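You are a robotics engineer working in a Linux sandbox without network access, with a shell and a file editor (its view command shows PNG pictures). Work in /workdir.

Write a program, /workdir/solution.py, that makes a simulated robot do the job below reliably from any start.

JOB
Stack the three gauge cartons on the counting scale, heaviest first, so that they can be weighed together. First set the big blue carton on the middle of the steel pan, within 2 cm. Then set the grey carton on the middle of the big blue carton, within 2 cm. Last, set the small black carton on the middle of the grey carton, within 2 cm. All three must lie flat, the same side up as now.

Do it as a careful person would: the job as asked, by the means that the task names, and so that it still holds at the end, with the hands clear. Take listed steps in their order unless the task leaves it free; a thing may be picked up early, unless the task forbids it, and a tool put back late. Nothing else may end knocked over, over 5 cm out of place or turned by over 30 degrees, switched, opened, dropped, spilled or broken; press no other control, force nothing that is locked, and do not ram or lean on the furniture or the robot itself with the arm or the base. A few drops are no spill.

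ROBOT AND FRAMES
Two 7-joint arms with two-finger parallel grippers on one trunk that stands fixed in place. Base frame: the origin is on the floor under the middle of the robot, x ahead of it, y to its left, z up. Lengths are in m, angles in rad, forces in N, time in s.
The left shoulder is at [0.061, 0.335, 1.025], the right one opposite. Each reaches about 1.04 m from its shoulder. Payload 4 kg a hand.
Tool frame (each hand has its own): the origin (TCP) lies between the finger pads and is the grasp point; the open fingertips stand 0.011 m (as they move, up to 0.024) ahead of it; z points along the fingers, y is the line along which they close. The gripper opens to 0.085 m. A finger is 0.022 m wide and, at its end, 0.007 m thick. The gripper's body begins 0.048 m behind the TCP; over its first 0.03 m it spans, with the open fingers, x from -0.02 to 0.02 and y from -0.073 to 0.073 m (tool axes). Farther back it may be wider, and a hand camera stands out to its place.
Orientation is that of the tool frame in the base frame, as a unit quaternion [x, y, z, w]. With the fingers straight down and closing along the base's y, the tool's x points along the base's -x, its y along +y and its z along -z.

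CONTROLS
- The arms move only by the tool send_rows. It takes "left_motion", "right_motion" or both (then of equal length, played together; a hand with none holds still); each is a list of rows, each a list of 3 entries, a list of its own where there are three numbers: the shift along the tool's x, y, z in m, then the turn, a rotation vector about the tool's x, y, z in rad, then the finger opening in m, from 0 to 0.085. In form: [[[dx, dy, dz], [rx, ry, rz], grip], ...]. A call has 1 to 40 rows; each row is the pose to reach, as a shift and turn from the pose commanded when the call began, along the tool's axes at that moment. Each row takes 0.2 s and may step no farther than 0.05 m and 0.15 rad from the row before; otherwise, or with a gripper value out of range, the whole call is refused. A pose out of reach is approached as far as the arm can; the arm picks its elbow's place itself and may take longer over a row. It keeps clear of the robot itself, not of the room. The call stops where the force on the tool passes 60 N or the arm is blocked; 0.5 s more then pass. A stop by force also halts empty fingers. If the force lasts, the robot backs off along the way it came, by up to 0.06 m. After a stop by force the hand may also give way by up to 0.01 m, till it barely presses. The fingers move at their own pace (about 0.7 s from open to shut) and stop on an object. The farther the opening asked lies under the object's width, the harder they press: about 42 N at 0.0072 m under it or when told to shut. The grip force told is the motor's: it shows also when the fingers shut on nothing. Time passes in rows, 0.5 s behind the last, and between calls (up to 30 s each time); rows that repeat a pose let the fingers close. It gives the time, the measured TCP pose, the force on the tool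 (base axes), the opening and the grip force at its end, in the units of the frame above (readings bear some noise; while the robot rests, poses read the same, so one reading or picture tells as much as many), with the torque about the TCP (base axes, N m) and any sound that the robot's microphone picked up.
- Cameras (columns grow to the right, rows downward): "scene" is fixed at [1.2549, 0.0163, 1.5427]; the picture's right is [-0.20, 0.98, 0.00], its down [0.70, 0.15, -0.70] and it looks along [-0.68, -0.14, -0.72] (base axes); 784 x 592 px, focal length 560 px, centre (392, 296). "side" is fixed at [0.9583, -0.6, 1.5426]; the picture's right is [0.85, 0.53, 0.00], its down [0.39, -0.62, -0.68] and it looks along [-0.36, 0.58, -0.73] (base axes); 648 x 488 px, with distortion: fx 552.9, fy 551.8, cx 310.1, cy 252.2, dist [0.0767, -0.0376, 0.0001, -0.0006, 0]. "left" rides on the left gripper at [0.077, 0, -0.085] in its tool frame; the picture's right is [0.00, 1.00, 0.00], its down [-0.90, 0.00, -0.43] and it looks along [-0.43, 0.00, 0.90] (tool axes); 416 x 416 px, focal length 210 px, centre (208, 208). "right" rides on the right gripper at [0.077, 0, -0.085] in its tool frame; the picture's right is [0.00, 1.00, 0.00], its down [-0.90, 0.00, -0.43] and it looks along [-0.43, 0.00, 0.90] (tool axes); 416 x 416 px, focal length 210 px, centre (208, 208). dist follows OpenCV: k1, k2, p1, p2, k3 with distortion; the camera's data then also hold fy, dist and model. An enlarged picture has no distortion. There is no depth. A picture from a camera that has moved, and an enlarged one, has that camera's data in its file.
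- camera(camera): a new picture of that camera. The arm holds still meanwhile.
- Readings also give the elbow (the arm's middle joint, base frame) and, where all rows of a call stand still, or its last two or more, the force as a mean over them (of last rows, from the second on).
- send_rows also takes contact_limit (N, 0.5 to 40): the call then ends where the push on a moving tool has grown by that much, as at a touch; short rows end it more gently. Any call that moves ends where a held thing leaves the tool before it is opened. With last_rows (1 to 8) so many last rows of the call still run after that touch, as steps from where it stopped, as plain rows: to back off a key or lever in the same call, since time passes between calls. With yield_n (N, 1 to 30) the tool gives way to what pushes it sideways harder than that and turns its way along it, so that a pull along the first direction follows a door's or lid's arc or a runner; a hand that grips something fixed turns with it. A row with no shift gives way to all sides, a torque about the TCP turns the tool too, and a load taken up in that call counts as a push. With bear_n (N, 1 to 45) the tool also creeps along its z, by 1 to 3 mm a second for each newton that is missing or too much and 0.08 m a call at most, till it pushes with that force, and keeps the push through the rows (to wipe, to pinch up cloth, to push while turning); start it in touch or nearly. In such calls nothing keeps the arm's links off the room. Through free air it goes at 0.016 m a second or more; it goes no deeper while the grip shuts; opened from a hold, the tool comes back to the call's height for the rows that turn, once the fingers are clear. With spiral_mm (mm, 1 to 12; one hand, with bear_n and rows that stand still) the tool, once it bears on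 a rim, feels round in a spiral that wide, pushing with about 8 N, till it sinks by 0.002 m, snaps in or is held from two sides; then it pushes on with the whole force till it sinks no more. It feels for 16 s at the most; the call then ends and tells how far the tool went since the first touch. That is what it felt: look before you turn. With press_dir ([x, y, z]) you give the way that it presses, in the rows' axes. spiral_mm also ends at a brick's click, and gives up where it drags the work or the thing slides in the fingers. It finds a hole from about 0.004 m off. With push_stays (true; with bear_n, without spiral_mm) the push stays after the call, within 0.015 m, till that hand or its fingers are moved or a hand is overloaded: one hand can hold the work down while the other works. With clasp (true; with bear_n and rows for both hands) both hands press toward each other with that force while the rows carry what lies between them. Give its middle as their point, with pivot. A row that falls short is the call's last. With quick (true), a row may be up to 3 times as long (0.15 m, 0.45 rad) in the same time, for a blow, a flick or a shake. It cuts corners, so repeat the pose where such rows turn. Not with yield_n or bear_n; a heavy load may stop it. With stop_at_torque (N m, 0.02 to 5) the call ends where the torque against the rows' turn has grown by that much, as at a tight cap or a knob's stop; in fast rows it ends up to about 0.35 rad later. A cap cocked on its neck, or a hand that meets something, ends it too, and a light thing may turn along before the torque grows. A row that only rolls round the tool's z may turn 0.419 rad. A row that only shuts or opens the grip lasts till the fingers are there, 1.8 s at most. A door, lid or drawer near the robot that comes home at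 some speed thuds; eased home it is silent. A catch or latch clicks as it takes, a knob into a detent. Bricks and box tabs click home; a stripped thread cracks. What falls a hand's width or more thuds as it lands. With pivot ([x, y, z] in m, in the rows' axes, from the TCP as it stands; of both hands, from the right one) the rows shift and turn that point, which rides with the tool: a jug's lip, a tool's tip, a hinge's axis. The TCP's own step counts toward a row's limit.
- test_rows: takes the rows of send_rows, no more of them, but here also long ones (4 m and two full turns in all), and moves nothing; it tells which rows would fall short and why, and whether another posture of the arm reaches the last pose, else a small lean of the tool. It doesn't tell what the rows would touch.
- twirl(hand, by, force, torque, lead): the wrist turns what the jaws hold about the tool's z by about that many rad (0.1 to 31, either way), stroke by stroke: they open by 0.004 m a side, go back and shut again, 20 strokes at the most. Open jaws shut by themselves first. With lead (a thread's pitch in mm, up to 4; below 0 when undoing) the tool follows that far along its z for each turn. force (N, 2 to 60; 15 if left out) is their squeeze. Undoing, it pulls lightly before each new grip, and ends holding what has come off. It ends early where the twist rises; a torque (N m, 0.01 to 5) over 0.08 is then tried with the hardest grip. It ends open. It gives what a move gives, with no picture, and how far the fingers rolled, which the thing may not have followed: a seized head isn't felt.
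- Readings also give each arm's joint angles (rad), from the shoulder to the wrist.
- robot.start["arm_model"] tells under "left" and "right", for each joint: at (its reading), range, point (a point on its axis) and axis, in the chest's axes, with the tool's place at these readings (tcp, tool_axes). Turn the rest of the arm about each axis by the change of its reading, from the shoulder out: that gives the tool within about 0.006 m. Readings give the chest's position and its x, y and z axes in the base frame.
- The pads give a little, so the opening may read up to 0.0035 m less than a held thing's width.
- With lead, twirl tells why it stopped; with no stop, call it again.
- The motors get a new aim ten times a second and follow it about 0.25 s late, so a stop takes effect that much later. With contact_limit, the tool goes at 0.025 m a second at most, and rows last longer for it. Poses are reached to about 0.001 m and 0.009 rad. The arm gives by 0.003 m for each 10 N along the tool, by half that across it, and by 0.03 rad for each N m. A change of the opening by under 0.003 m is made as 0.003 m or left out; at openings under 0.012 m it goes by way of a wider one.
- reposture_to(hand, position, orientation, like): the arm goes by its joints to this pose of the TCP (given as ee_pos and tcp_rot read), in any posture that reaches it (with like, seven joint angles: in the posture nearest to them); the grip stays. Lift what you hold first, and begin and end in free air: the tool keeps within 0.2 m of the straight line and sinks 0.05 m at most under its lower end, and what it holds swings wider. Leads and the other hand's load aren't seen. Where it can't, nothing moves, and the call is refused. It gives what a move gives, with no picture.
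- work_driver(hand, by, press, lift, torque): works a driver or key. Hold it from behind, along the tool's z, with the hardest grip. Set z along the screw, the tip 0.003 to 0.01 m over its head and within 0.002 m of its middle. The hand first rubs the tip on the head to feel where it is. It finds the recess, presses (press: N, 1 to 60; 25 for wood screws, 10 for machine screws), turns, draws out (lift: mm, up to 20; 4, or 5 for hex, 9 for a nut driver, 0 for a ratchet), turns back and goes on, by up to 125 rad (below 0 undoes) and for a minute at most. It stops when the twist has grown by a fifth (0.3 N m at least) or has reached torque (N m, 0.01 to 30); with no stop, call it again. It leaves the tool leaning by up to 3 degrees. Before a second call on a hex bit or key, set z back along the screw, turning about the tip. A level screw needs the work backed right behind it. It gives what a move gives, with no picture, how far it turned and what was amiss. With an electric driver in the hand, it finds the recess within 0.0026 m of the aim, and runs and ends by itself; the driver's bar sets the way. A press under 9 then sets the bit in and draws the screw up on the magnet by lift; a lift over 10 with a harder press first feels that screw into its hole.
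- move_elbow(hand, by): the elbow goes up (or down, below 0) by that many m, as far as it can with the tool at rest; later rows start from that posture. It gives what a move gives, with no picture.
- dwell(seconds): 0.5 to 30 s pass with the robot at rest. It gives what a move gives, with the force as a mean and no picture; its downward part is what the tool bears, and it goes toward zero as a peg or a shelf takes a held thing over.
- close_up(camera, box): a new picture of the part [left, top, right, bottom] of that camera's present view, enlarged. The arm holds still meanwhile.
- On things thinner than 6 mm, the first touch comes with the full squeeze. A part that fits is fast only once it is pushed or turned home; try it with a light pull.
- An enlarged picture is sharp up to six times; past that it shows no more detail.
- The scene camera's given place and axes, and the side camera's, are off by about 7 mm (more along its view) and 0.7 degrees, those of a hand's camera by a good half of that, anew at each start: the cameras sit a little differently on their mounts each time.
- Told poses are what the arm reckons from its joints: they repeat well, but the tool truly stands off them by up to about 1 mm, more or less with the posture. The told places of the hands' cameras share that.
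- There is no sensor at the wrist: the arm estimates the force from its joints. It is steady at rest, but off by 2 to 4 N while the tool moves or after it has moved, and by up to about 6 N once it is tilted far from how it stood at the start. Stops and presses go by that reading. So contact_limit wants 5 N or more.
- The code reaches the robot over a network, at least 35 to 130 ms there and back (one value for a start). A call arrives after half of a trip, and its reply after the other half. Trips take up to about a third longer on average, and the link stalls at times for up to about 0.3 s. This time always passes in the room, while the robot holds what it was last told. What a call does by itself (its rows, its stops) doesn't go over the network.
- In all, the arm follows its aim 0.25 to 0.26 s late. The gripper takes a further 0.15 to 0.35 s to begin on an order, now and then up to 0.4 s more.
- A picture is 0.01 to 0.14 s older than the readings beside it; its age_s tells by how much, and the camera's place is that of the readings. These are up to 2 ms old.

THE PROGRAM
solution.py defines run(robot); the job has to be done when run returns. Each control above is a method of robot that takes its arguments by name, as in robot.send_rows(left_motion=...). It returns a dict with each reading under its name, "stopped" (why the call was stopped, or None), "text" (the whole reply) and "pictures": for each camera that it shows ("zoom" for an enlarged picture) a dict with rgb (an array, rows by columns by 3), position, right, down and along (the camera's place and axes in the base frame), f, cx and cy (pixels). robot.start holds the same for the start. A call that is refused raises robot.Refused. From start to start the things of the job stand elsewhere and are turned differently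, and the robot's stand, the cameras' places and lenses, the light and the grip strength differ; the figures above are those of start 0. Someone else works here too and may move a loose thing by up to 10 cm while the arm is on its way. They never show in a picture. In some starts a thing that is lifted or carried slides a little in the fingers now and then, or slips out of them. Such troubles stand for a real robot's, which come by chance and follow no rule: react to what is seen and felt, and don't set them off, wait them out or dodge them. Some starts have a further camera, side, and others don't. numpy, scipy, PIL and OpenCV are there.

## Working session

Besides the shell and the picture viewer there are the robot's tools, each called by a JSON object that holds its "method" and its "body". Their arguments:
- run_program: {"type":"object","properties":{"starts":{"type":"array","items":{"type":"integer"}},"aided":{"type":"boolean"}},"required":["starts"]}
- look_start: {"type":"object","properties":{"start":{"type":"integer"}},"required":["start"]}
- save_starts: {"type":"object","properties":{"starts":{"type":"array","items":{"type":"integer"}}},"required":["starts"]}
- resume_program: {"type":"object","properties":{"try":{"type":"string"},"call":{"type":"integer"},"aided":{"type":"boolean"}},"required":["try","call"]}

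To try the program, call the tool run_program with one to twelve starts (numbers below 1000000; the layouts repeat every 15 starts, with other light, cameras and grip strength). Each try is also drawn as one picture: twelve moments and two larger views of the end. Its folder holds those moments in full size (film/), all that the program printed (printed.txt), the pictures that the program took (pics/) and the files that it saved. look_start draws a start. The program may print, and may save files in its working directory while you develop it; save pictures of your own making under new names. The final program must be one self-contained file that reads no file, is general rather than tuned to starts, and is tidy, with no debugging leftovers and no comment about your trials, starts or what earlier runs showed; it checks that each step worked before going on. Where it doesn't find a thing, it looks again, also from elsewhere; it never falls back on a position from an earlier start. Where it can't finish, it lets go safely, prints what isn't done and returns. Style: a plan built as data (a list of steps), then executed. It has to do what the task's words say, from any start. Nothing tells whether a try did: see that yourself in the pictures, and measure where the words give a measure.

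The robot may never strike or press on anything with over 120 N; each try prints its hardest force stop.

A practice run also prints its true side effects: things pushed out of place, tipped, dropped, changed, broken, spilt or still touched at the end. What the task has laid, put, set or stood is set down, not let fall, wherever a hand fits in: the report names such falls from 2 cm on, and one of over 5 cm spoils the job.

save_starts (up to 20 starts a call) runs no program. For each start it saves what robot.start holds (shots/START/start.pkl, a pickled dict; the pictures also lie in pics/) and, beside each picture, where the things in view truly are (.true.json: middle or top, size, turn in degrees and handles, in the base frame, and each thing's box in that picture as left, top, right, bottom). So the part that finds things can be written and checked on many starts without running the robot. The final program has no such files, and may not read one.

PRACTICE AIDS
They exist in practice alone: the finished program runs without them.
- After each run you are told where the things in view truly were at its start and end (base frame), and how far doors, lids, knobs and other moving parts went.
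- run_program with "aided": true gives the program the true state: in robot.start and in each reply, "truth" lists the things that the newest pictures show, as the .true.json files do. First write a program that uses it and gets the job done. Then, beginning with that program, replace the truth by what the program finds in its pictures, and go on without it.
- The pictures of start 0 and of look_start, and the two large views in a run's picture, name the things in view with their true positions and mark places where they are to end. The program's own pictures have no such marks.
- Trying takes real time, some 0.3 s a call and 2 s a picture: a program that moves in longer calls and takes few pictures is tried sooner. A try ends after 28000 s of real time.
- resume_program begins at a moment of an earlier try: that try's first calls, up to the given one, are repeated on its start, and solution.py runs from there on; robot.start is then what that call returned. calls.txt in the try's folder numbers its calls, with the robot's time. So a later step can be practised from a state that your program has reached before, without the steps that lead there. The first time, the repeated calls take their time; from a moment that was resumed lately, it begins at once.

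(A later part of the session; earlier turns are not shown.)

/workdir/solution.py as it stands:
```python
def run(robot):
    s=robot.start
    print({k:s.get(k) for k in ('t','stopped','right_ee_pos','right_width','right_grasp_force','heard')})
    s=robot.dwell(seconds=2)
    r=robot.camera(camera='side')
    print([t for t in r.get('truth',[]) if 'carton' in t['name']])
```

View /tmp/m.png

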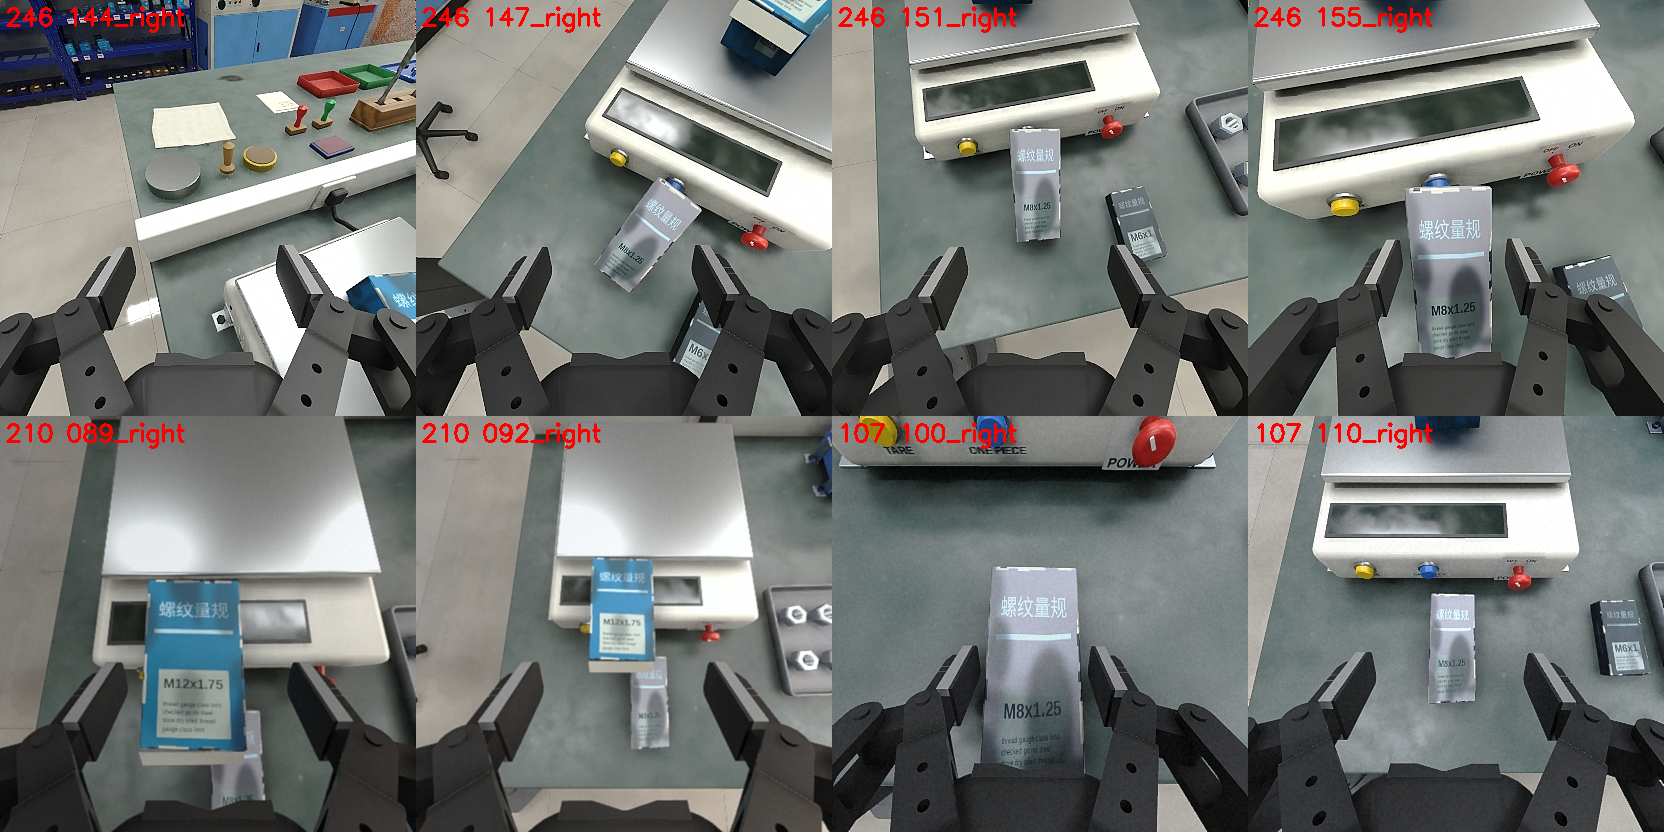

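```bash
cd /workdir && cp good_v3.py solution.py && md5sum solution.py good_v3.py sol.py && wc -l src/*.py && cat build.sh dbg.sh
```

```text
c6ba52ee3ffb17daa3dda7ae152d6400  solution.py
c6ba52ee3ffb17daa3dda7ae152d6400  good_v3.py
c6ba52ee3ffb17daa3dda7ae152d6400  sol.py
  272 src/a_head.py
  309 src/b_vision.py
  155 src/c_arm.py
  175 src/d_scene.py
  172 src/e_plan.py
  519 src/f_job.py
 1602 total
python - <<'P'
import glob,re
s=''.join(open(f).read() for f in sorted(glob.glob('/workdir/src/[a-y]_*.py')))
open('/workdir/sol.py','w').write(re.sub(r'\n+(# -{20,})',r'\n\n\n\1',s).rstrip('\n')+'\n')
P
cd /workdir; sh build.sh; cat sol.py x_dbg.py > solution.py; python -c "import solution"
```

```bash
cd /workdir && cat src/a_head.py src/b_vision.py
```

```text
"""Stack the three gauge cartons on the counting scale, heaviest first.

The job is the list PLAN at the end of this file. Scale and cartons are found by matching
their known shapes to the pictures, every grasp is chosen with a model of the hand and the
arm, and every step is checked with the hand camera before the next one begins.

Poses are 4 x 4 matrices. The origin of a thing is the middle of its top face (for the scale,
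of its pan), with x across it, y along it and z up. A box is (x0, x1, y0, y1, z0, z1).
"""
import itertools
from dataclasses import dataclass
from functools import lru_cache

import cv2
import numpy as np
from scipy import fft, ndimage
from scipy.optimize import least_squares
from scipy.spatial.transform import Rotation


# ------------------------------------------------------------------------------ geometry

def frame(position=(0, 0, 0), turn=(0, 0, 0)):
    pose = np.eye(4)
    pose[:3, :3] = Rotation.from_rotvec(turn).as_matrix()
    pose[:3, 3] = position
    return pose


def level(position, yaw):
    return frame(position, (0, 0, yaw))


def shifted(pose, by):
    moved = pose.copy()
    moved[:3, 3] += by
    return moved


def raised(pose, by):
    return shifted(pose, (0, 0, by))


def no_lower_than(pose, height):
    return raised(pose, max(height - pose[2, 3], 0))


def inverse(pose):
    return np.linalg.inv(pose)


def apply(pose, points):
    return np.asarray(points) @ pose[:3, :3].T + pose[:3, 3]


def yaw_of(pose):
    return np.arctan2(pose[1, 0], pose[0, 0])


def lean_of(pose):
    return np.arccos(np.clip(pose[2, 2], -1, 1))


def wrap(angle):
    return (angle + np.pi) % (2 * np.pi) - np.pi


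def turns(step, reach=180):
    """Angles from -reach to reach, both given in degrees."""
    return np.radians(np.arange(-reach, reach + (reach < 180), step))


def step_between(start, end):
    """Shift and rotation vector that lead from one pose to another, in the first one's axes."""
    step = inverse(start) @ end
    return step[:3, 3], Rotation.from_matrix(step[:3, :3]).as_rotvec()


def apart(one, other):
    """Horizontal distance between two poses."""
    return float(np.linalg.norm(one[:2, 3] - other[:2, 3]))


def line(start, end, shift_step, turn_step):
    """Poses along the straight way from start (left out) to end."""
    shift, turn = step_between(start, end)
    count = int(np.ceil(max(np.linalg.norm(shift) / shift_step,
                            np.linalg.norm(turn) / turn_step, 1)))
    return [start @ frame(shift * i / count, turn * i / count) for i in range(1, count + 1)]


def tool_pose(position, heading, tilt):
    """The tool leaning from straight down toward the heading, with its camera on top."""
    ahead, up = np.array([np.cos(heading), np.sin(heading), 0]), np.array([0, 0, 1])
    x = np.cos(tilt) * ahead + np.sin(tilt) * up
    z = np.sin(tilt) * ahead - np.cos(tilt) * up
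    pose = frame(position)
    pose[:3, :3] = np.column_stack([x, np.cross(z, x), z])
    return pose


def box_distance(points, boxes):
    """Signed distance of each point from the nearest of some boxes."""
    nearest = np.full(points.shape[:-1], np.inf)
    for box in np.asarray(boxes):
        gaps = np.maximum(box[0::2] - points, points - box[1::2])
        outside = np.sqrt((np.maximum(gaps, 0) ** 2).sum(-1))
        nearest = np.minimum(nearest, outside + np.minimum(gaps.max(-1), 0))
    return nearest


def box_blocks(eye, points, boxes, margin):
    """Which points lie behind one of the boxes, each grown by the margin."""
    with np.errstate(divide="ignore", invalid="ignore"):
        scale = 1 / (points - eye)
        blocked = np.zeros(points.shape[:-1], bool)
        for box in np.asarray(boxes):
            low, high = (box[0::2] - margin - eye) * scale, (box[1::2] + margin - eye) * scale
            enter, leave = np.minimum(low, high).max(-1), np.maximum(low, high).min(-1)
            blocked |= (enter < leave) & (enter > 0) & (enter < 1)
    return blocked


@lru_cache(maxsize=None)
def box_skin(boxes):
    """Points spread over the faces of some boxes, more densely on the small ones."""
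    skin = []
    for box in np.asarray(boxes):
        low, high = box[0::2], box[1::2]
        spacing = np.clip((high - low).min() / 3, 0.006, 0.015)
        axes = [np.linspace(a, b, int(np.ceil((b - a) / spacing)) + 1) for a, b in zip(low, high)]
        points = np.stack(np.meshgrid(*axes), -1).reshape(-1, 3)
        skin.append(points[(np.isclose(points, low) | np.isclose(points, high)).any(1)])
    return np.concatenate(skin)


# -------------------------------------------------------------------------------- shapes

@dataclass(frozen=True)
class Shape:
    """What is known of a thing before it is seen."""
    boxes: tuple            # the room that it takes up
    edges: tuple = ()       # (from, to, +1 / -1 / 0: brighter / darker / either on the left)
    patches: tuple = ()     # (x0, x1, y0, y1, colour) painted in turn on its top
    mass: float = 0.0

    @property
    def width(self):
        return self.boxes[0][1] - self.boxes[0][0]

    @property
    def length(self):
        return self.boxes[0][3] - self.boxes[0][2]

    @property
    def height(self):
        return -min(box[4] for box in self.boxes)

    @property
    def top_points(self):
        x0, x1, y0, y1, _ = self.patches[0]
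        grid = np.meshgrid(np.linspace(x0, x1, 6), np.linspace(y0, y1, 12), [0])
        return np.stack(grid, -1).reshape(-1, 3)


def outline(x0, x1, y0, y1, z=0.0, inside=0):
    corners = [(x0, y0, z), (x1, y0, z), (x1, y1, z), (x0, y1, z)]
    return tuple((a, b, inside) for a, b in zip(corners, corners[1:] + corners[:1]))


def carton_shape(size, mass, face, colours, flap=0.0, stains=()):
    """A carton with a title, a rule and a headed label printed on its top face."""
    width, length, height = size
    x, y = face[0] / 2, face[1] / 2
    card, title, rule, label, heading = (
        (x0 * x, x1 * x, y0 * y, y1 * y) for x0, x1, y0, y1 in
        [(-0.93, 0.93, -0.96, 0.96), (-0.73, 0.73, 0.48, 0.69), (-0.82, 0.82, 0.28, 0.33),
         (-0.70, 0.70, -0.89, -0.16), (-0.60, 0.60, -0.39, -0.25)])
    patches = [(*at, colour) for at, colour in zip((card, title, rule, label, heading), colours)]
    patches[4:4] = [(x0 * x, x1 * x, y0 * y, y1 * y, colour) for x0, x1, y0, y1, colour in stains]
    edges = outline(-x, x, -y, y) + outline(*rule, inside=1)[::2]
    if not stains:
        edges += outline(*label, inside=1)
    boxes = [(-width / 2, width / 2, -length / 2, length / 2, -height, 0)]
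    if flap:
        boxes.append((-x, x, -length / 2 - flap, -length / 2, -0.012, 0))
    return Shape(tuple(boxes), edges, tuple(patches), mass)


BENCH_COLOUR = (115, 121, 114)
CARTONS = {
    "blue": carton_shape(
        (0.070, 0.118, 0.045), 0.5, (0.068, 0.1145),
        [(70, 145, 182), (106, 164, 190), (190, 225, 240), (195, 208, 198), (165, 178, 172)],
        flap=0.010),
    "grey": carton_shape(
        (0.050, 0.120, 0.034), 0.3, (0.0484, 0.117),
        [(186, 181, 186), (215, 220, 228), (220, 235, 240), (165, 175, 170), (122, 130, 128)],
        stains=[(-0.05, 0.75, -0.8, 0.1, (130, 132, 132)), (-1, -0.6, -0.05, 0.4, (150, 148, 150))]),
    "black": carton_shape(
        (0.049, 0.090, 0.018), 0.15, (0.0454, 0.0872),
        [(90, 97, 103), (113, 126, 130), (150, 170, 175), (165, 176, 172), (135, 145, 143)]),
}
DISPLAY = outline(-0.121, 0.061, -0.181, -0.140, -0.013, inside=-1)
SCALE = Shape(
    boxes=((-0.128, 0.128, -0.118, 0.118, -0.013, 0),                   # pan
           (-0.135, 0.135, -0.200, 0.130, -0.088, -0.013),              # housing
           (-0.163, 0.163, -0.184, -0.156, -0.088, -0.085),             # brackets
           (-0.163, 0.163, 0.087, 0.113, -0.088, -0.085),
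           (-0.101, -0.079, -0.213, -0.200, -0.052, -0.030),            # two buttons
           (-0.031, -0.009, -0.213, -0.200, -0.052, -0.030),
           (0.067, 0.093, -0.226, -0.200, -0.056, -0.030)),             # power switch
    edges=DISPLAY + outline(-0.128, 0.128, -0.118, 0.118))
OPEN = 0.085


def finger_advance(opening):
    """How far the fingers have swung forward, against the wide open hand."""
    return np.sqrt(0.0575 ** 2 - (0.037 - (OPEN - opening) / 2) ** 2) - 0.044


@lru_cache(maxsize=None)
def hand_shape(opening):
    """Gripper and wrist in the tool frame; the first box is a pad."""
    y, z = opening / 2, finger_advance(opening)

    def link(half_width, start, end, pieces):
        return [(-half_width, half_width, a - 0.0055, a + 0.0055, b - 0.0055, b + 0.0055)
                for a, b in np.linspace(start, end, pieces)]

    finger = [(-0.011, 0.011, y, y + 0.007, z - 0.0265, z + 0.011),
              (-0.0075, 0.0075, y + 0.007, y + 0.014, z - 0.033, z + 0.0045),
              (-0.0135, 0.0135, y + 0.007, y + 0.031, z - 0.046, z - 0.034)]
    finger += link(0.0135, (y + 0.0255, z - 0.048), (0.032 + 0.030 * (opening / OPEN) ** 0.25,
                                                    2 * z - 0.088), 4)
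    finger += link(0.0185, (y + 0.0075, z - 0.034), (0.0132, -0.0775), 6)
    body = [(-0.018, 0.018, -0.022, 0.022, -0.065, -0.048),             # palm
            (-0.020, 0.020, -0.042, 0.042, -0.103, -0.065),
            (-0.038, 0.038, -0.038, 0.038, -0.142, -0.103),
            (-0.056, -0.032, -0.025, 0.025, -0.121, -0.082),            # connector
            (0.079, 0.097, -0.014, 0.014, -0.118, -0.086),              # camera
            (0.030, 0.078, -0.046, 0.046, -0.170, -0.138),
            (-0.044, 0.044, -0.044, 0.044, -0.350, -0.142)]             # wrist
    mirrored = [(x0, x1, -y1, -y0, z0, z1) for x0, x1, y0, y1, z0, z1 in finger]
    return Shape(tuple(finger + mirrored + body))


@dataclass
class Thing:
    name: str
    shape: Shape
    pose: np.ndarray

    def at(self, pose):
        return Thing(self.name, self.shape, pose)

    @property
    def middle(self):
        return self.pose[:3, 3]

    @property
    def skin(self):
        return apply(self.pose, box_skin(self.shape.boxes))

    def distance(self, points):
        return box_distance(apply(inverse(self.pose), points), self.shape.boxes)

    def hides(self, eye, points, margin=0.0):
        local = inverse(self.pose)
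        return box_blocks(apply(local, eye), apply(local, points), self.shape.boxes, margin)


# -------------------------------------------------------------------------------- vision

def tones(rgb):
    """Brightness and two hues; exposure and colour cast only add a constant to each."""
    red, green, blue = np.moveaxis(np.log(np.asarray(rgb, np.float32) + 20), -1, 0)
    return np.stack([(red + green + blue) / 3, 2.5 * (red + blue - 2 * green),
                     1.2 * (blue - red)], -1)


def sample(image, pixels):
    grid = (pixels.reshape(-1, pixels.shape[-2], 2) - 0.5).astype(np.float32)
    values = cv2.remap(image, grid, None, cv2.INTER_LINEAR, borderMode=cv2.BORDER_REPLICATE)
    return values.reshape(pixels.shape[:-1] + image.shape[2:])


class Camera:
    """What the program works out about a camera: its mount's error and the bench's tones."""

    def __init__(self, shift, turn):
        self.doubt = np.repeat([shift, turn], 3)
        self.error = np.zeros(6)
        self.bench = None


class View:
    """One picture, with the parts of the robot that may stand in its way."""

    def __init__(self, camera, picture, blockers):
        self.camera, self.picture, self.blockers = camera, picture, blockers
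        self.tones = tones(picture["rgb"])
        self.told = frame(picture["position"])
        self.told[:3, :3] = np.column_stack([picture[axis] for axis in ("right", "down", "along")])

    @property
    def pose(self):
        return self.told @ frame(self.camera.error[:3], self.camera.error[3:])

    def project(self, points):
        local = apply(inverse(self.pose), points)
        x, y = np.moveaxis(local[..., :2] / np.maximum(local[..., 2:], 0.01), -1, 0)
        picture = self.picture
        if picture.get("dist") is not None:
            k1, k2, p1, p2, k3 = picture["dist"]
            r = np.minimum(x * x + y * y, 1.0)
            gain = 1 + r * (k1 + r * (k2 + r * k3))
            x, y = (x * gain + 2 * p1 * x * y + p2 * (r + 2 * x * x),
                    y * gain + 2 * p2 * x * y + p1 * (r + 2 * y * y))
        return np.stack([picture["f"] * x + picture["cx"],
                         picture.get("fy", picture["f"]) * y + picture["cy"]], -1)

    def pixels_per_metre(self, points):
        return self.picture["f"] / np.maximum(apply(inverse(self.pose), points)[..., 2], 0.01)

    def shows(self, points, others=()):
        """Which points lie in the picture, not behind the robot or one of the other things."""
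        pixels = self.project(points)
        shown = ((pixels > 3) & (pixels < np.array(self.tones.shape[1::-1]) - 3)).all(-1)
        eye = self.pose[:3, 3]
        toward = eye - points
        nearer = points + 0.004 * toward / np.linalg.norm(toward, axis=-1, keepdims=True)
        for thing in list(others) + self.blockers:
            shown[shown] = ~thing.hides(eye, nearer[shown], 0.001)
        return shown

    def rectified(self, plane, cells, cell, others=()):
        """The picture laid on a square of a plane: its tones, and where they are valid."""
        points = plane_points(plane, cells, cell)
        blur = max(0.4 * cell * self.pixels_per_metre(plane[:3, 3]), 0.5)
        image = cv2.GaussianBlur(self.tones, (0, 0), min(blur, 4))
        return sample(image, self.project(points)), self.shows(points, others)


def plane_points(plane, cells, cell):
    along = np.arange(-cells, cells + 1) * cell
    x, y = np.meshgrid(along, along)
    return apply(plane, np.stack([x, y, 0 * x], -1))


@lru_cache(maxsize=2048)
def template(shape, cell, yaw):
    """The top of a shape, turned by yaw: its tones against the bench's, and their weights."""
    x0, x1, y0, y1, card = shape.patches[0]
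    fine, cells = 3, int(np.ceil(np.hypot(x1, y1) / cell))
    points = plane_points(level((0, 0, 0), -yaw), cells * fine + 1, cell / fine)
    x, y = points[..., 0], points[..., 1]
    weight = ((abs(x) < x1) & (abs(y) < y1)).astype(np.float32)
    colour = np.full(points.shape, card, np.float32)
    for x0, x1, y0, y1, paint in shape.patches:
        colour[(x > x0) & (x < x1) & (y > y0) & (y < y1)] = paint
    image = cv2.GaussianBlur(tones(colour) - tones(BENCH_COLOUR), (0, 0), 0.5 * fine)
    return image[1::fine, 1::fine], cv2.blur(weight, (fine, fine))[1::fine, 1::fine]


def match(view, shape, plane, span, cell, yaws, others=(), bench=None):
    """Likeness (up to 1) of a shape's top to a picture, for every yaw and place on a plane.

    Pattern and contrast always count; given the bench's tones, the overall colour does too.
    """
    reach = len(template(shape, cell, 0.0)[1]) // 2
    cells = int(round(span / cell))
    image, valid = view.rectified(plane, cells + reach, cell, others)
    image -= image.mean((0, 1)) if bench is None else bench
    size = (fft.next_fast_len(len(image), True),) * 2

    def spectra(values, weight):
        layers = [*np.moveaxis(values, -1, 0), (values ** 2).sum(-1), np.ones_like(weight)]
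        return fft.rfft2(np.array(layers, np.float32) * weight, size)

    seen = spectra(image, valid.astype(np.float32))
    scores = []
    for yaw in yaws:
        values, weight = template(shape, cell, float(yaw))
        model = spectra(values, weight).conj()
        products = [seen * model[4], seen[4] * model[:4], (seen[:3] * model[:3]).sum(0)[None]]
        sums = fft.irfft2(np.concatenate(products), size)[:, :2 * cells + 1, :2 * cells + 1]
        count = np.maximum(sums[4], 1)
        mean = sums / count
        spread_seen = np.maximum(mean[3] - (mean[:3] ** 2).sum(0), 1e-4)
        spread_model = np.maximum(mean[8] - (mean[5:8] ** 2).sum(0), 0.002)
        likeness = (mean[9] - (mean[:3] * mean[5:8]).sum(0)) / np.sqrt(spread_seen * spread_model)
        likeness *= np.exp(-(np.log(spread_seen / spread_model) / 3.5) ** 2)
        if bench is not None:
            likeness *= np.exp(-((mean[:3] - mean[5:8]) ** 2).sum(0) / 0.5 ** 2)
        scores.append(likeness * np.clip((count / weight.sum() - 0.15) / 0.4, 0, 1))
    return np.array(scores)


def match_edges(view, shape, plane, span, cell, yaws):
    """Like match, by the shape's edges alone: for things whose look changes with the light."""
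    pieces = edge_pieces(shape.edges)[0]
    points = pieces.reshape(-1, 3)
    along = np.repeat(pieces[:, -1] - pieces[:, 0], 5, axis=0)
    normal = np.exp(2j * np.arctan2(along[:, 0], -along[:, 1]))
    cells, reach = int(round(span / cell)), int(np.linalg.norm(points, axis=1).max() / cell) + 1
    size = (fft.next_fast_len(2 * (cells + reach) + 1),) * 2
    fields = {}
    for z in set(points[:, 2]):
        image, valid = view.rectified(raised(plane, z), cells + reach, cell)
        rise_y, rise_x = np.gradient(image[..., 0])
        rise = (rise_x + 1j * rise_y) ** 2
        field = ndimage.gaussian_filter(valid * rise / (abs(rise) + 0.03 ** 2), 0.5)
        fields[z] = fft.fft2(field.astype(np.complex64), size)
    scores = []
    for yaw in yaws:
        column, row, _ = np.round(apply(level((0, 0, 0), yaw), points) / cell + reach).astype(int).T
        total = 0
        for z, field in fields.items():
            model, here = np.zeros(size, np.complex64), points[:, 2] == z
            np.add.at(model, (row[here], column[here]), normal[here] * np.exp(2j * yaw))
            total = total + field * fft.fft2(model).conj()
        scores.append(fft.ifft2(total).real[:2 * cells + 1, :2 * cells + 1] / len(points))
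    return np.array(scores)


def peaks(scores, plane, cell, yaws, count, spacing):
    """The best (likeness, pose) pairs of a score table, at least spacing apart."""
    best, turn = scores.max(0), scores.argmax(0)
    cells = len(best) // 2
    rows, columns = np.nonzero(best == ndimage.maximum_filter(best, 2 * int(spacing / cell) + 1))
    order = np.argsort(-best[rows, columns])[:count]
    return [(float(best[r, c]),
             plane @ level(((c - cells) * cell, (r - cells) * cell, 0), yaws[turn[r, c]]))
            for r, c in zip(rows[order], columns[order])]


@lru_cache(maxsize=None)
def edge_pieces(edges):
    """Edges cut into short pieces: five points along each, and its brighter side."""
    points, sides = [], []
    for start, end, side in edges:
        count = int(np.ceil(np.linalg.norm(np.subtract(end, start)) / 0.016))
        along = (np.arange(5 * count) + 0.5) / (5 * count)
        points.append((start + along[:, None] * np.subtract(end, start)).reshape(count, 5, 3))
        sides += [side] * count
    return np.concatenate(points), np.array(sides)


class Marks:
    """Where a picture shows the edges of a thing, sought within a radius of its present pose."""

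    def __init__(self, view, thing, radius, others):
        self.view, self.thing = view, thing
        local, sides = edge_pieces(thing.shape.edges)
        points = apply(thing.pose, local)
        shown = view.shows(points, others).all(1)
        local, sides, points = local[shown], sides[shown], points[shown]
        self.points = local[:, 2]
        if not len(local):
            return
        pixels = view.project(points)
        along = pixels[:, -1] - pixels[:, 0]
        along /= np.linalg.norm(along, axis=1, keepdims=True) + 1e-9
        self.normals = np.column_stack([along[:, 1], -along[:, 0]])
        scale = view.pixels_per_metre(points[:, 2])
        reach = np.maximum(radius * scale, 1.5)[:, None]
        steps = int(2 * reach.max()) + 4
        offsets = np.arange(-steps, steps + 1) / 2
        across = pixels[:, :, None] + offsets[:, None] * self.normals[:, None, None]
        profile = np.median(sample(view.tones, across), axis=1)
        slope = ndimage.gaussian_filter1d(profile, 1.5, axis=1, order=1) * 2
        contrast = np.sqrt((slope ** 2 * (1, 0.25, 0.25)).sum(-1))
        contrast *= (sides[:, None] * slope[..., 0] >= 0)
        crest = (contrast >= np.roll(contrast, 1, 1)) & (contrast > np.roll(contrast, -1, 1))
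        worth = np.sqrt(contrast) * np.exp(-(offsets / reach) ** 2) * crest * (abs(offsets) <= reach)
        rows, best = np.arange(len(local)), np.clip(worth.argmax(1), 1, len(offsets) - 2)
        before, top, after = (contrast[rows, best + k] for k in (-1, 0, 1))
        fine = np.clip((before - after) / np.minimum(2 * (before + after - 2 * top), -1e-9), -1, 1)
        self.places = (pixels[:, 2] * self.normals).sum(1) + offsets[best] + fine / 2
        self.tolerance = np.hypot(0.4, max(0.0006, radius / 6) * scale)
        self.weight = np.clip((top - 0.01) / 0.04, 0, 1) * (worth.max(1) > 0)

    def misfit(self):
        pixels = self.view.project(apply(self.thing.pose, self.points))
        return ((pixels * self.normals).sum(1) - self.places) / self.tolerance


def fit(thing, doubt, views, radii, others=(), camera=None):
    """Move a thing, or else correct a camera, till the thing's edges lie on those in the pictures.

    doubt is how far each of the six values may be off. Returns the share of the edges in view
    that were found.
    """
    start, values, marks = thing.pose, np.zeros(6) if camera is None else camera.error / doubt, []

    def residuals(trial):
        step = trial * doubt
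        if camera is None:
            thing.pose = start @ frame(step[:3], step[3:])
        else:
            camera.error = step
        misfits = [m.weight * np.arcsinh(m.misfit() / 0.8) for m in marks]
        return np.concatenate([0.6 * np.sign(m) * np.minimum(abs(m), 1.5 + 0.1 * abs(m))
                               for m in misfits] + [trial])

    for radius in radii:
        marks = [m for m in (Marks(v, thing, radius, others) for v in views) if len(m.points)]
        values = least_squares(residuals, values, max_nfev=12).x
        residuals(values)
    found = [(abs(m.misfit()) < 2) & (m.weight > 0.3) for m in marks]
    return float(np.concatenate(found).mean()) if found else 0.0


def texture(view):
    """The fine detail of a picture, evened out so that shadows do not count."""
    bright = view.tones[..., 0]
    detail = cv2.GaussianBlur(bright, (0, 0), 0.8) - cv2.GaussianBlur(bright, (0, 0), 3)
    detail /= np.sqrt(cv2.GaussianBlur(detail ** 2, (0, 0), 8) + 0.01 ** 2)
    return np.clip(128 + 40 * detail, 0, 255).astype(np.uint8)


def trace(thing, old_view, view, guess):
    """Follow the print on a thing's top from an old picture into a new one, from a guessed pose.

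    Returns the share of the print that was found again, and the new pose.
    """
    points = thing.shape.top_points * (0.7, 0.85, 1)
    old, new = ((seen.project(apply(pose, points)) - 0.5).astype(np.float32)
                for seen, pose in ((old_view, thing.pose), (view, guess)))
    picture = texture(view)
    expected = cv2.warpPerspective(texture(old_view), cv2.findHomography(old, new)[0],
                                   picture.shape[::-1])
    found = cv2.calcOpticalFlowPyrLK(expected, picture, new, None, winSize=(21, 21), maxLevel=2)[0]

    def pose_for(trial):
        return guess @ frame(0.005 * trial[:3], trial[3:] * (0.1, 0.01, 0.02))

    def misfit(trial):
        return view.project(apply(pose_for(trial), points)) - 0.5 - found

    best = least_squares(lambda trial: np.append(misfit(trial), 0.3 * trial), np.zeros(6),
                         loss="cauchy", max_nfev=30).x
    return float((np.linalg.norm(misfit(best), axis=1) < 1.5).mean()), pose_for(best)


def calibrate(camera, views):
    """Correct a hand camera's mount so that its rays to the same features meet."""
    detector, features = cv2.SIFT_create(contrastThreshold=0.02, enable_precise_upscale=True), []
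    for view in views:
        picture = view.picture
        grey = cv2.cvtColor(np.asarray(picture["rgb"], np.uint8), cv2.COLOR_RGB2GRAY)
        spots, looks = detector.detectAndCompute(grey, None)
        if len(spots) > 10:
            pixels = np.array([spot.pt for spot in spots]) + 0.5 - (picture["cx"], picture["cy"])
            rays = np.column_stack([pixels / picture["f"], np.ones(len(spots))])
            features.append((view, rays, looks))

    def meeting(view, rays, other_view, other_rays):
        one, other = view.pose, other_view.pose
        rays, other_rays = rays @ one[:3, :3].T, other_rays @ other[:3, :3].T
        base, normal = other[:3, 3] - one[:3, 3], np.cross(rays, other_rays)
        spread = np.linalg.norm(normal, axis=1) + 1e-9
        depth = (np.cross(base, other_rays) * normal).sum(1) / spread ** 2
        return normal @ base / spread, depth, spread

    pairs = []
    for one, other in itertools.combinations(features, 2):
        (view, rays, looks), (other_view, other_rays, other_looks) = one, other
        same = [best for best, second in cv2.BFMatcher().knnMatch(looks, other_looks, k=2)
                if best.distance < 0.7 * second.distance]
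        ones, others = rays[[m.queryIdx for m in same]], other_rays[[m.trainIdx for m in same]]
        gap, depth, spread = meeting(view, ones, other_view, others)
        sound = (abs(gap) < 0.01) & (depth > 0.15) & (depth < 0.7) & (spread > 0.1)
        pairs.append((0.002 * depth[sound], (view, ones[sound], other_view, others[sound])))

    def residuals(trial):
        camera.error = trial * camera.doubt
        return np.concatenate([meeting(*pair)[0] / noise for noise, pair in pairs] + [trial])

    residuals(least_squares(residuals, camera.error / camera.doubt, loss="cauchy").x)
```

```bash
cd /workdir && cat src/c_arm.py src/d_scene.py
```

```text
# ---------------------------------------------------------------------------------- arms

class Setback(Exception):
    """A step did not work out; it may be tried again from a fresh look."""


UPPER_ARM, FOREARM, WRIST_TO_TCP = 0.4207, 0.3144, 0.3095
ELBOW_MASS, WRIST_MASS, HAND_MASS = 1.98, 1.95, 1.04      # the arm's mass, lumped at three points
SHOULDER_MOMENT = 3.43                                    # kg m that the shoulder holds up
EASY_POSTURE = (-0.6, 0.8, -1.3, 1.8, 1.2, 0.7, -0.8)     # elbow up and out, wrist mid-range
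EYE, GAZE = (0.077, 0, -0.085), (-0.36, 0, 0.93)          # a clear line of sight of a hand camera


def corner(side, other_side, opposite):
    """The angle of a triangle between two of its sides."""
    return np.arccos(np.clip((side ** 2 + other_side ** 2 - opposite ** 2)
                             / (2 * side * other_side), -1, 1))


def limb(start, end, radius):
    """A box round one link of an arm."""
    turn = Rotation.align_vectors([end - start], [(0, 0, 1)])[0].as_rotvec()
    box = (-radius, radius, -radius, radius, -radius, np.linalg.norm(end - start) + radius)
    return Thing("arm", Shape((box,)), frame(start, turn))


class Arm:
    """One arm with its gripper and camera. readings is shared by both arms."""

    def __init__(self, robot, side, readings):
        self.robot, self.side, self.readings = robot, side, readings
        self.camera = Camera(0.003, 0.005)
        self.opening = OPEN
        self.shoulder = readings["chest position"] + (
            np.array(readings["arm_model"][side]["point"][1]) @ readings["chest axes"])

    def read(self, name):
        return np.array(self.readings[f"{self.side}_{name}"], float)

    @property
    def pose(self):
        return frame(self.read("ee_pos"), Rotation.from_quat(self.read("tcp_rot")).as_rotvec())

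    @property
    def width(self):
        return float(self.read("width"))

    @property
    def hand(self):
        return Thing("hand", hand_shape(round(min(self.width, OPEN), 4)), self.pose)

    @property
    def parts(self):
        elbow, wrist = self.read("elbow"), apply(self.pose, (0, 0, -WRIST_TO_TCP))
        return [self.hand, limb(self.shoulder, elbow, 0.05), limb(elbow, wrist, 0.045)]

    def heading_to(self, point):
        return np.arctan2(point[1] - self.shoulder[1], point[0] - self.shoulder[0])

    def slack(self, poses, lift=0.0, load=0.0):
        """About how far (m) tool poses lie inside the limits of elbow, wrist and shoulder."""
        along = poses[..., :3, 2]
        reach = poses[..., :3, 3] + (0, 0, lift) - WRIST_TO_TCP * along - self.shoulder
        span, out = np.linalg.norm(reach, axis=-1), np.linalg.norm(reach[..., :2], axis=-1)
        outward, slope = (reach * along)[..., :2].sum(-1) / out, np.arctan2(out, -reach[..., 2])
        upper_arm = slope + corner(span, UPPER_ARM, FOREARM)
        forearm = slope - corner(span, FOREARM, UPPER_ARM)
        bend = np.arccos(np.clip(np.sin(forearm) * outward - np.cos(forearm) * along[..., 2], -1, 1))
        moment = (ELBOW_MASS * UPPER_ARM * np.sin(upper_arm) + WRIST_MASS * out
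                  + (HAND_MASS + load) * (out + WRIST_TO_TCP * outward))
        return np.min([span - 0.27, UPPER_ARM + FOREARM - 0.005 - span, (1.9 - bend) / 4,
                       out - 0.16, (SHOULDER_MOMENT - moment) / 5], axis=0)

    def viewpoint(self, target, heading, tilt, distance):
        """A tool pose in reach, turned about as asked, whose camera looks at a point, or None."""
        sight = np.add(EYE, np.multiply(GAZE, distance))
        choices = sorted(itertools.product(turns(10), np.radians(np.arange(-10, 71, 5))),
                         key=lambda choice: abs(choice[0]) + 2 * abs(choice[1] - tilt))
        for turn, lean in choices:
            tool = tool_pose((0, 0, 0), heading + turn, lean)
            tool = shifted(tool, target - apply(tool, sight))
            if self.slack(tool) > 0.02:
                return tool
        return None

    def call(self, control, **arguments):
        try:
            reply = getattr(self.robot, control)(**arguments)
        except self.robot.Refused as refusal:
            raise Setback(f"{control} was refused: {refusal}") from None
        if control != "test_rows":
            self.readings.update(reply)
        return reply

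    def rows(self, poses):
        steps = (step_between(self.pose, pose) for pose in poses)
        return {f"{self.side}_motion": [[list(shift), list(turn), float(self.opening)]
                                        for shift, turn in steps]}

    def way(self, waypoints, shift_step, turn_step):
        return [pose for start, end in zip([self.pose] + waypoints, waypoints)
                for pose in line(start, end, shift_step, turn_step)]

    def can_follow(self, waypoints):
        reply = self.call("test_rows", **self.rows(self.way(waypoints, 0.15, 0.45)[:40]))
        return "every row is in reach" in reply["text"]

    def follow(self, waypoints, pace=0.03, **options):
        """Go through the waypoints; returns why the robot stopped early, or None."""
        poses = self.way(waypoints, pace, 0.1)
        for first in range(0, len(poses), 28):
            reply = self.call("send_rows", **self.rows(poses[first:first + 28]), **options)
            if reply["stopped"]:
                return reply["stopped"]
        return None

    def height_over(self, pose):
        return self.pose[2, 3] - pose[2, 3]

    def is_at(self, pose, within=0.005):
        shift, turn = step_between(self.pose, pose)
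        return np.linalg.norm(shift) < within and np.linalg.norm(turn) < 8 * within

    def move(self, waypoints, pace=0.03, **options):
        stopped = self.follow(waypoints, pace, **options)
        if not stopped and not self.is_at(waypoints[-1]) and self.is_at(waypoints[-1], 0.03):
            stopped = self.follow(waypoints[-1:], 0.01, **options)
        if stopped or not self.is_at(waypoints[-1]):
            raise Setback(f"the {self.side} arm did not arrive ({stopped or 'out of reach'})")

    def grip(self, opening):
        self.opening = min(opening, OPEN)
        self.follow([self.pose])

    def holds(self, width):
        return abs(self.width - width) < 0.004 and self.read("grasp_force") > 3

    def is_wound_up(self):
        """Whether the wrist is near the end of its turn."""
        return abs(self.read("joint angles")[[4, 6]]).max() > 2.1

    def reposture(self, pose, easy=True):
        """Go to a pose by the joints; False if there is no way."""
        try:
            self.call("reposture_to", hand=self.side, position=list(pose[:3, 3]),
                      orientation=list(Rotation.from_matrix(pose[:3, :3]).as_quat()),
                      **({"like": list(EASY_POSTURE)} if easy else {}))
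        except Setback:
            return False
        return self.is_at(pose, 0.02)

    def look(self):
        picture = self.robot.camera(camera=self.side)["pictures"][self.side]
        return View(self.camera, picture, [self.hand])

# --------------------------------------------------------------------------------- scene

def locate_scale(views, centre, span, cell, heights):
    """The (likeness, pose) of the scale that suits all the views best."""
    yaws, found = turns(3), []
    for z in heights:
        plane = level((*centre[:2], z), 0)
        scores = np.mean([match_edges(view, SCALE, plane, span, cell, yaws) for view in views], 0)
        found += peaks(scores, plane, cell, yaws, 1, span)
    return max(found, key=lambda sight: sight[0])


def locate_held(carton, old_view, view, hold, tool):
    """Where a held carton is now, or None; it may have slid in the fingers and swung in them.

    The old view shows it on its support; hold is its pose in the tool frame when it was gripped.
    """
    pads = frame((0, 0, 0.008))
    guesses = [raised(tool @ pads @ frame(turn=(0, swing, 0)) @ inverse(pads) @ hold
                      @ frame((0, slide, 0)), -sink)
               for swing in turns(15, 30) for slide in (0, -0.012, 0.012) for sink in (0, 0.012)]
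    share, pose = max((trace(carton, old_view, view, guess) for guess in guesses),
                      key=lambda sight: sight[0])
    return pose if share > 0.4 else None


class Bench:
    """A map of the bench round the scale: how far it goes, and what unknown things lie on it."""
    CELL, CELLS, CLUTTER_HEIGHT = 0.0025, 200, 0.023

    def __init__(self, scale):
        self.plane = scale.pose @ frame((0, -0.15, -SCALE.height))
        self.height = self.plane[2, 3]
        self.points = plane_points(self.plane, self.CELLS, self.CELL)
        self.near_scale = scale.distance(self.points) < 0.12
        self.strangeness = np.full(self.near_scale.shape, np.inf)
        self.to_edge = self.to_clutter = None

    def learn_tones(self, views, things):
        seen = [view.rectified(self.plane, self.CELLS, self.CELL, things) for view in views]
        near = np.concatenate([image[valid & self.near_scale] for image, valid in seen])
        if len(near) > 500:
            views[0].camera.bench = np.median(near, axis=0)

    def update(self, views, things):
        """Where one of the views shows bare bench, nothing lies; what none shows stays as it was."""
        fresh = np.full(self.near_scale.shape, np.inf)
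        for view in views:
            image, valid = view.rectified(self.plane, self.CELLS, self.CELL, things)
            bright, pink, blue = np.moveaxis(cv2.blur(image, (3, 3)) - view.camera.bench, -1, 0)
            odd = np.maximum(pink - 0.1 * bright - 0.7 * np.minimum(blue + 0.02, 0), blue - 0.15)
            valid = ndimage.binary_erosion(valid, iterations=2)
            fresh[valid] = np.minimum(fresh, odd)[valid]
        self.strangeness = np.where(np.isfinite(fresh), fresh, self.strangeness)
        for thing in things:
            self.strangeness[thing.distance(self.points) < 0.004] = np.inf
        if self.to_edge is None:
            self.outline_bench()
        clutter = np.isfinite(self.strangeness) & (self.strangeness > 0.11) & (self.to_edge > 0.008)
        clutter = ndimage.binary_fill_holes(ndimage.binary_opening(clutter, np.ones((4, 4))))
        self.to_clutter = self.CELL * np.maximum(ndimage.distance_transform_edt(~clutter) - 0.5, 0)

    def outline_bench(self):
        parts, _ = ndimage.label(ndimage.binary_opening(self.strangeness < 0.07, np.ones((7, 7))))
        bare = np.isin(parts, np.unique(parts[self.near_scale & (parts > 0)]))
        inside = np.zeros(bare.shape, np.uint8)
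        if bare.any():
            cv2.fillConvexPoly(inside, cv2.convexHull(np.argwhere(bare.T).astype(np.int32)), 1)
        self.to_edge = self.CELL * ndimage.distance_transform_edt(inside)

    def at(self, table, points):
        cells = apply(inverse(self.plane), points)[:, 1::-1] / self.CELL + self.CELLS
        return table[tuple(np.clip(np.round(cells).astype(int), 0, 2 * self.CELLS).T)]

    def distance(self, points):
        above = np.maximum(points[:, 2] - self.height - self.CLUTTER_HEIGHT, 0)
        return np.hypot(self.at(self.to_clutter, points), above)


class Scene:
    """Where the scale and the cartons are, as far as the pictures have shown it."""

    def __init__(self, scale):
        self.scale, self.bench, self.cartons = scale, Bench(scale), {}

    def things(self, without=None):
        return [self.scale] + [carton for name, carton in self.cartons.items() if name != without]

    def clearance(self, points, without=None):
        """Least distance of some points from the scale, the cartons and unknown things."""
        points = points[points[:, 2] < self.scale.middle[2] + 0.15]
        return min(thing.distance(points).min(initial=0.1)
                   for thing in self.things(without) + [self.bench])

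    def align(self, view):
        """Correct a fixed camera's mount by how it shows the scale."""
        yaws, pose = turns(2, 2), self.scale.pose
        scores = match_edges(view, SCALE, pose, 0.04, 0.003, yaws)
        (_, seen), = peaks(scores, pose, 0.003, yaws, 1, 0.05)
        view.camera.error[:3] += (pose[:3, 3] - seen[:3, 3]) @ view.told[:3, :3]
        fit(self.scale, view.camera.doubt, [view], (0.008, 0.005, 0.003, 0.003), camera=view.camera)

    def sightings(self, name, view, centre, span, bottoms, count=1):
        """The best (likeness, pose) pairs for a carton that lies at one of the given heights."""
        shape, yaws, found = CARTONS[name], turns(7.5), []
        for bottom in bottoms:
            plane = level((*centre[:2], bottom + shape.height), 0)
            scores = match(view, shape, plane, span, 0.003, yaws, self.things(name),
                           view.camera.bench)
            found += peaks(scores, plane, 0.003, yaws, count, 0.04)
        return sorted(found, key=lambda sight: -sight[0])[:count]

    def guesses(self, name, views):
        """Likely poses of a carton anywhere round the scale, the best first."""
        bottoms = (self.bench.height, self.scale.middle[2] + 0.03)
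        found = [sight for view in views
                 for sight in self.sightings(name, view, self.bench.plane[:3, 3], 0.5, bottoms, 4)]
        poses = []
        for likeness, pose in sorted(found, key=lambda sight: -sight[0]):
            if likeness > 0.4 and all(apart(pose, other) > 0.06 for other in poses):
                poses.append(pose)
        return poses

    def resting_heights(self, name):
        return [self.bench.height] + [thing.middle[2] for thing in self.things(name)]

    def measure(self, name, view, guess, least_likeness=0.45):
        """The carton near a guessed pose, measured by its edges, or None if it is not there.

        It is taken to lie flat on something known, unless its edges clearly say otherwise.
        """
        shape, others, yaws = CARTONS[name], self.things(name), turns(2.5, 10)
        scores = match(view, shape, guess, 0.012, 0.0015, yaws, others)
        (likeness, pose), = peaks(scores, guess, 0.0015, yaws, 1, 0.012)
        carton, radii = Thing(name, shape, pose), (0.005, 0.003, 0.002)
        share = fit(carton, (0.004, 0.004, 0.008, 0.1, 0.1, 0.05), [view], radii, others)
        height = min(np.add(self.resting_heights(name), shape.height),
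                     key=lambda z: abs(z - carton.middle[2]))
        if abs(height - carton.middle[2]) < 0.013 and lean_of(carton.pose) < 0.22:
            eye = view.pose[:3, 3]
            place = eye + (carton.middle - eye) * (height - eye[2]) / (carton.middle[2] - eye[2])
            flat = carton.at(level(place, yaw_of(carton.pose)))
            flat_share = fit(flat, (0.004, 0.004, 0.0003, 0.001, 0.001, 0.05), [view], radii, others)
            if flat_share > share - 0.25:
                carton, share = flat, max(share, flat_share)
        return carton if likeness > least_likeness and share > 0.6 else None

    def seek(self, name, view, centre, span):
        """Like measure, where the carton may have any turn and lie at any height."""
        top = max(self.resting_heights(name))
        bottoms = np.arange(self.bench.height, top + 0.01, SCALE.height / 5)
        (likeness, pose), = self.sightings(name, view, centre, span, bottoms)
        return self.measure(name, view, pose) if likeness > 0.45 else None

    def shown_share(self, carton, view):
        return view.shows(apply(carton.pose, carton.shape.top_points), self.things(carton.name)).mean()

    def track(self, name, view):
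        """Bring a known carton's pose up to date if the view shows it.

        If it is gone, it has either been moved with what lay on it, or it is forgotten.
        """
        known = self.cartons[name]
        if self.shown_share(known, view) < 0.6:
            return
        seen = self.measure(name, view, known.pose) or self.seek(name, view, known.middle, 0.12)
        for other in self.things(name)[1:]:
            bottom = raised(other.pose, -other.shape.height)
            if not seen and abs(bottom[2, 3] - known.middle[2]) < 0.004:
                seen = known.at(bottom)
        if seen:
            self.cartons[name] = seen
        else:
            del self.cartons[name]
```

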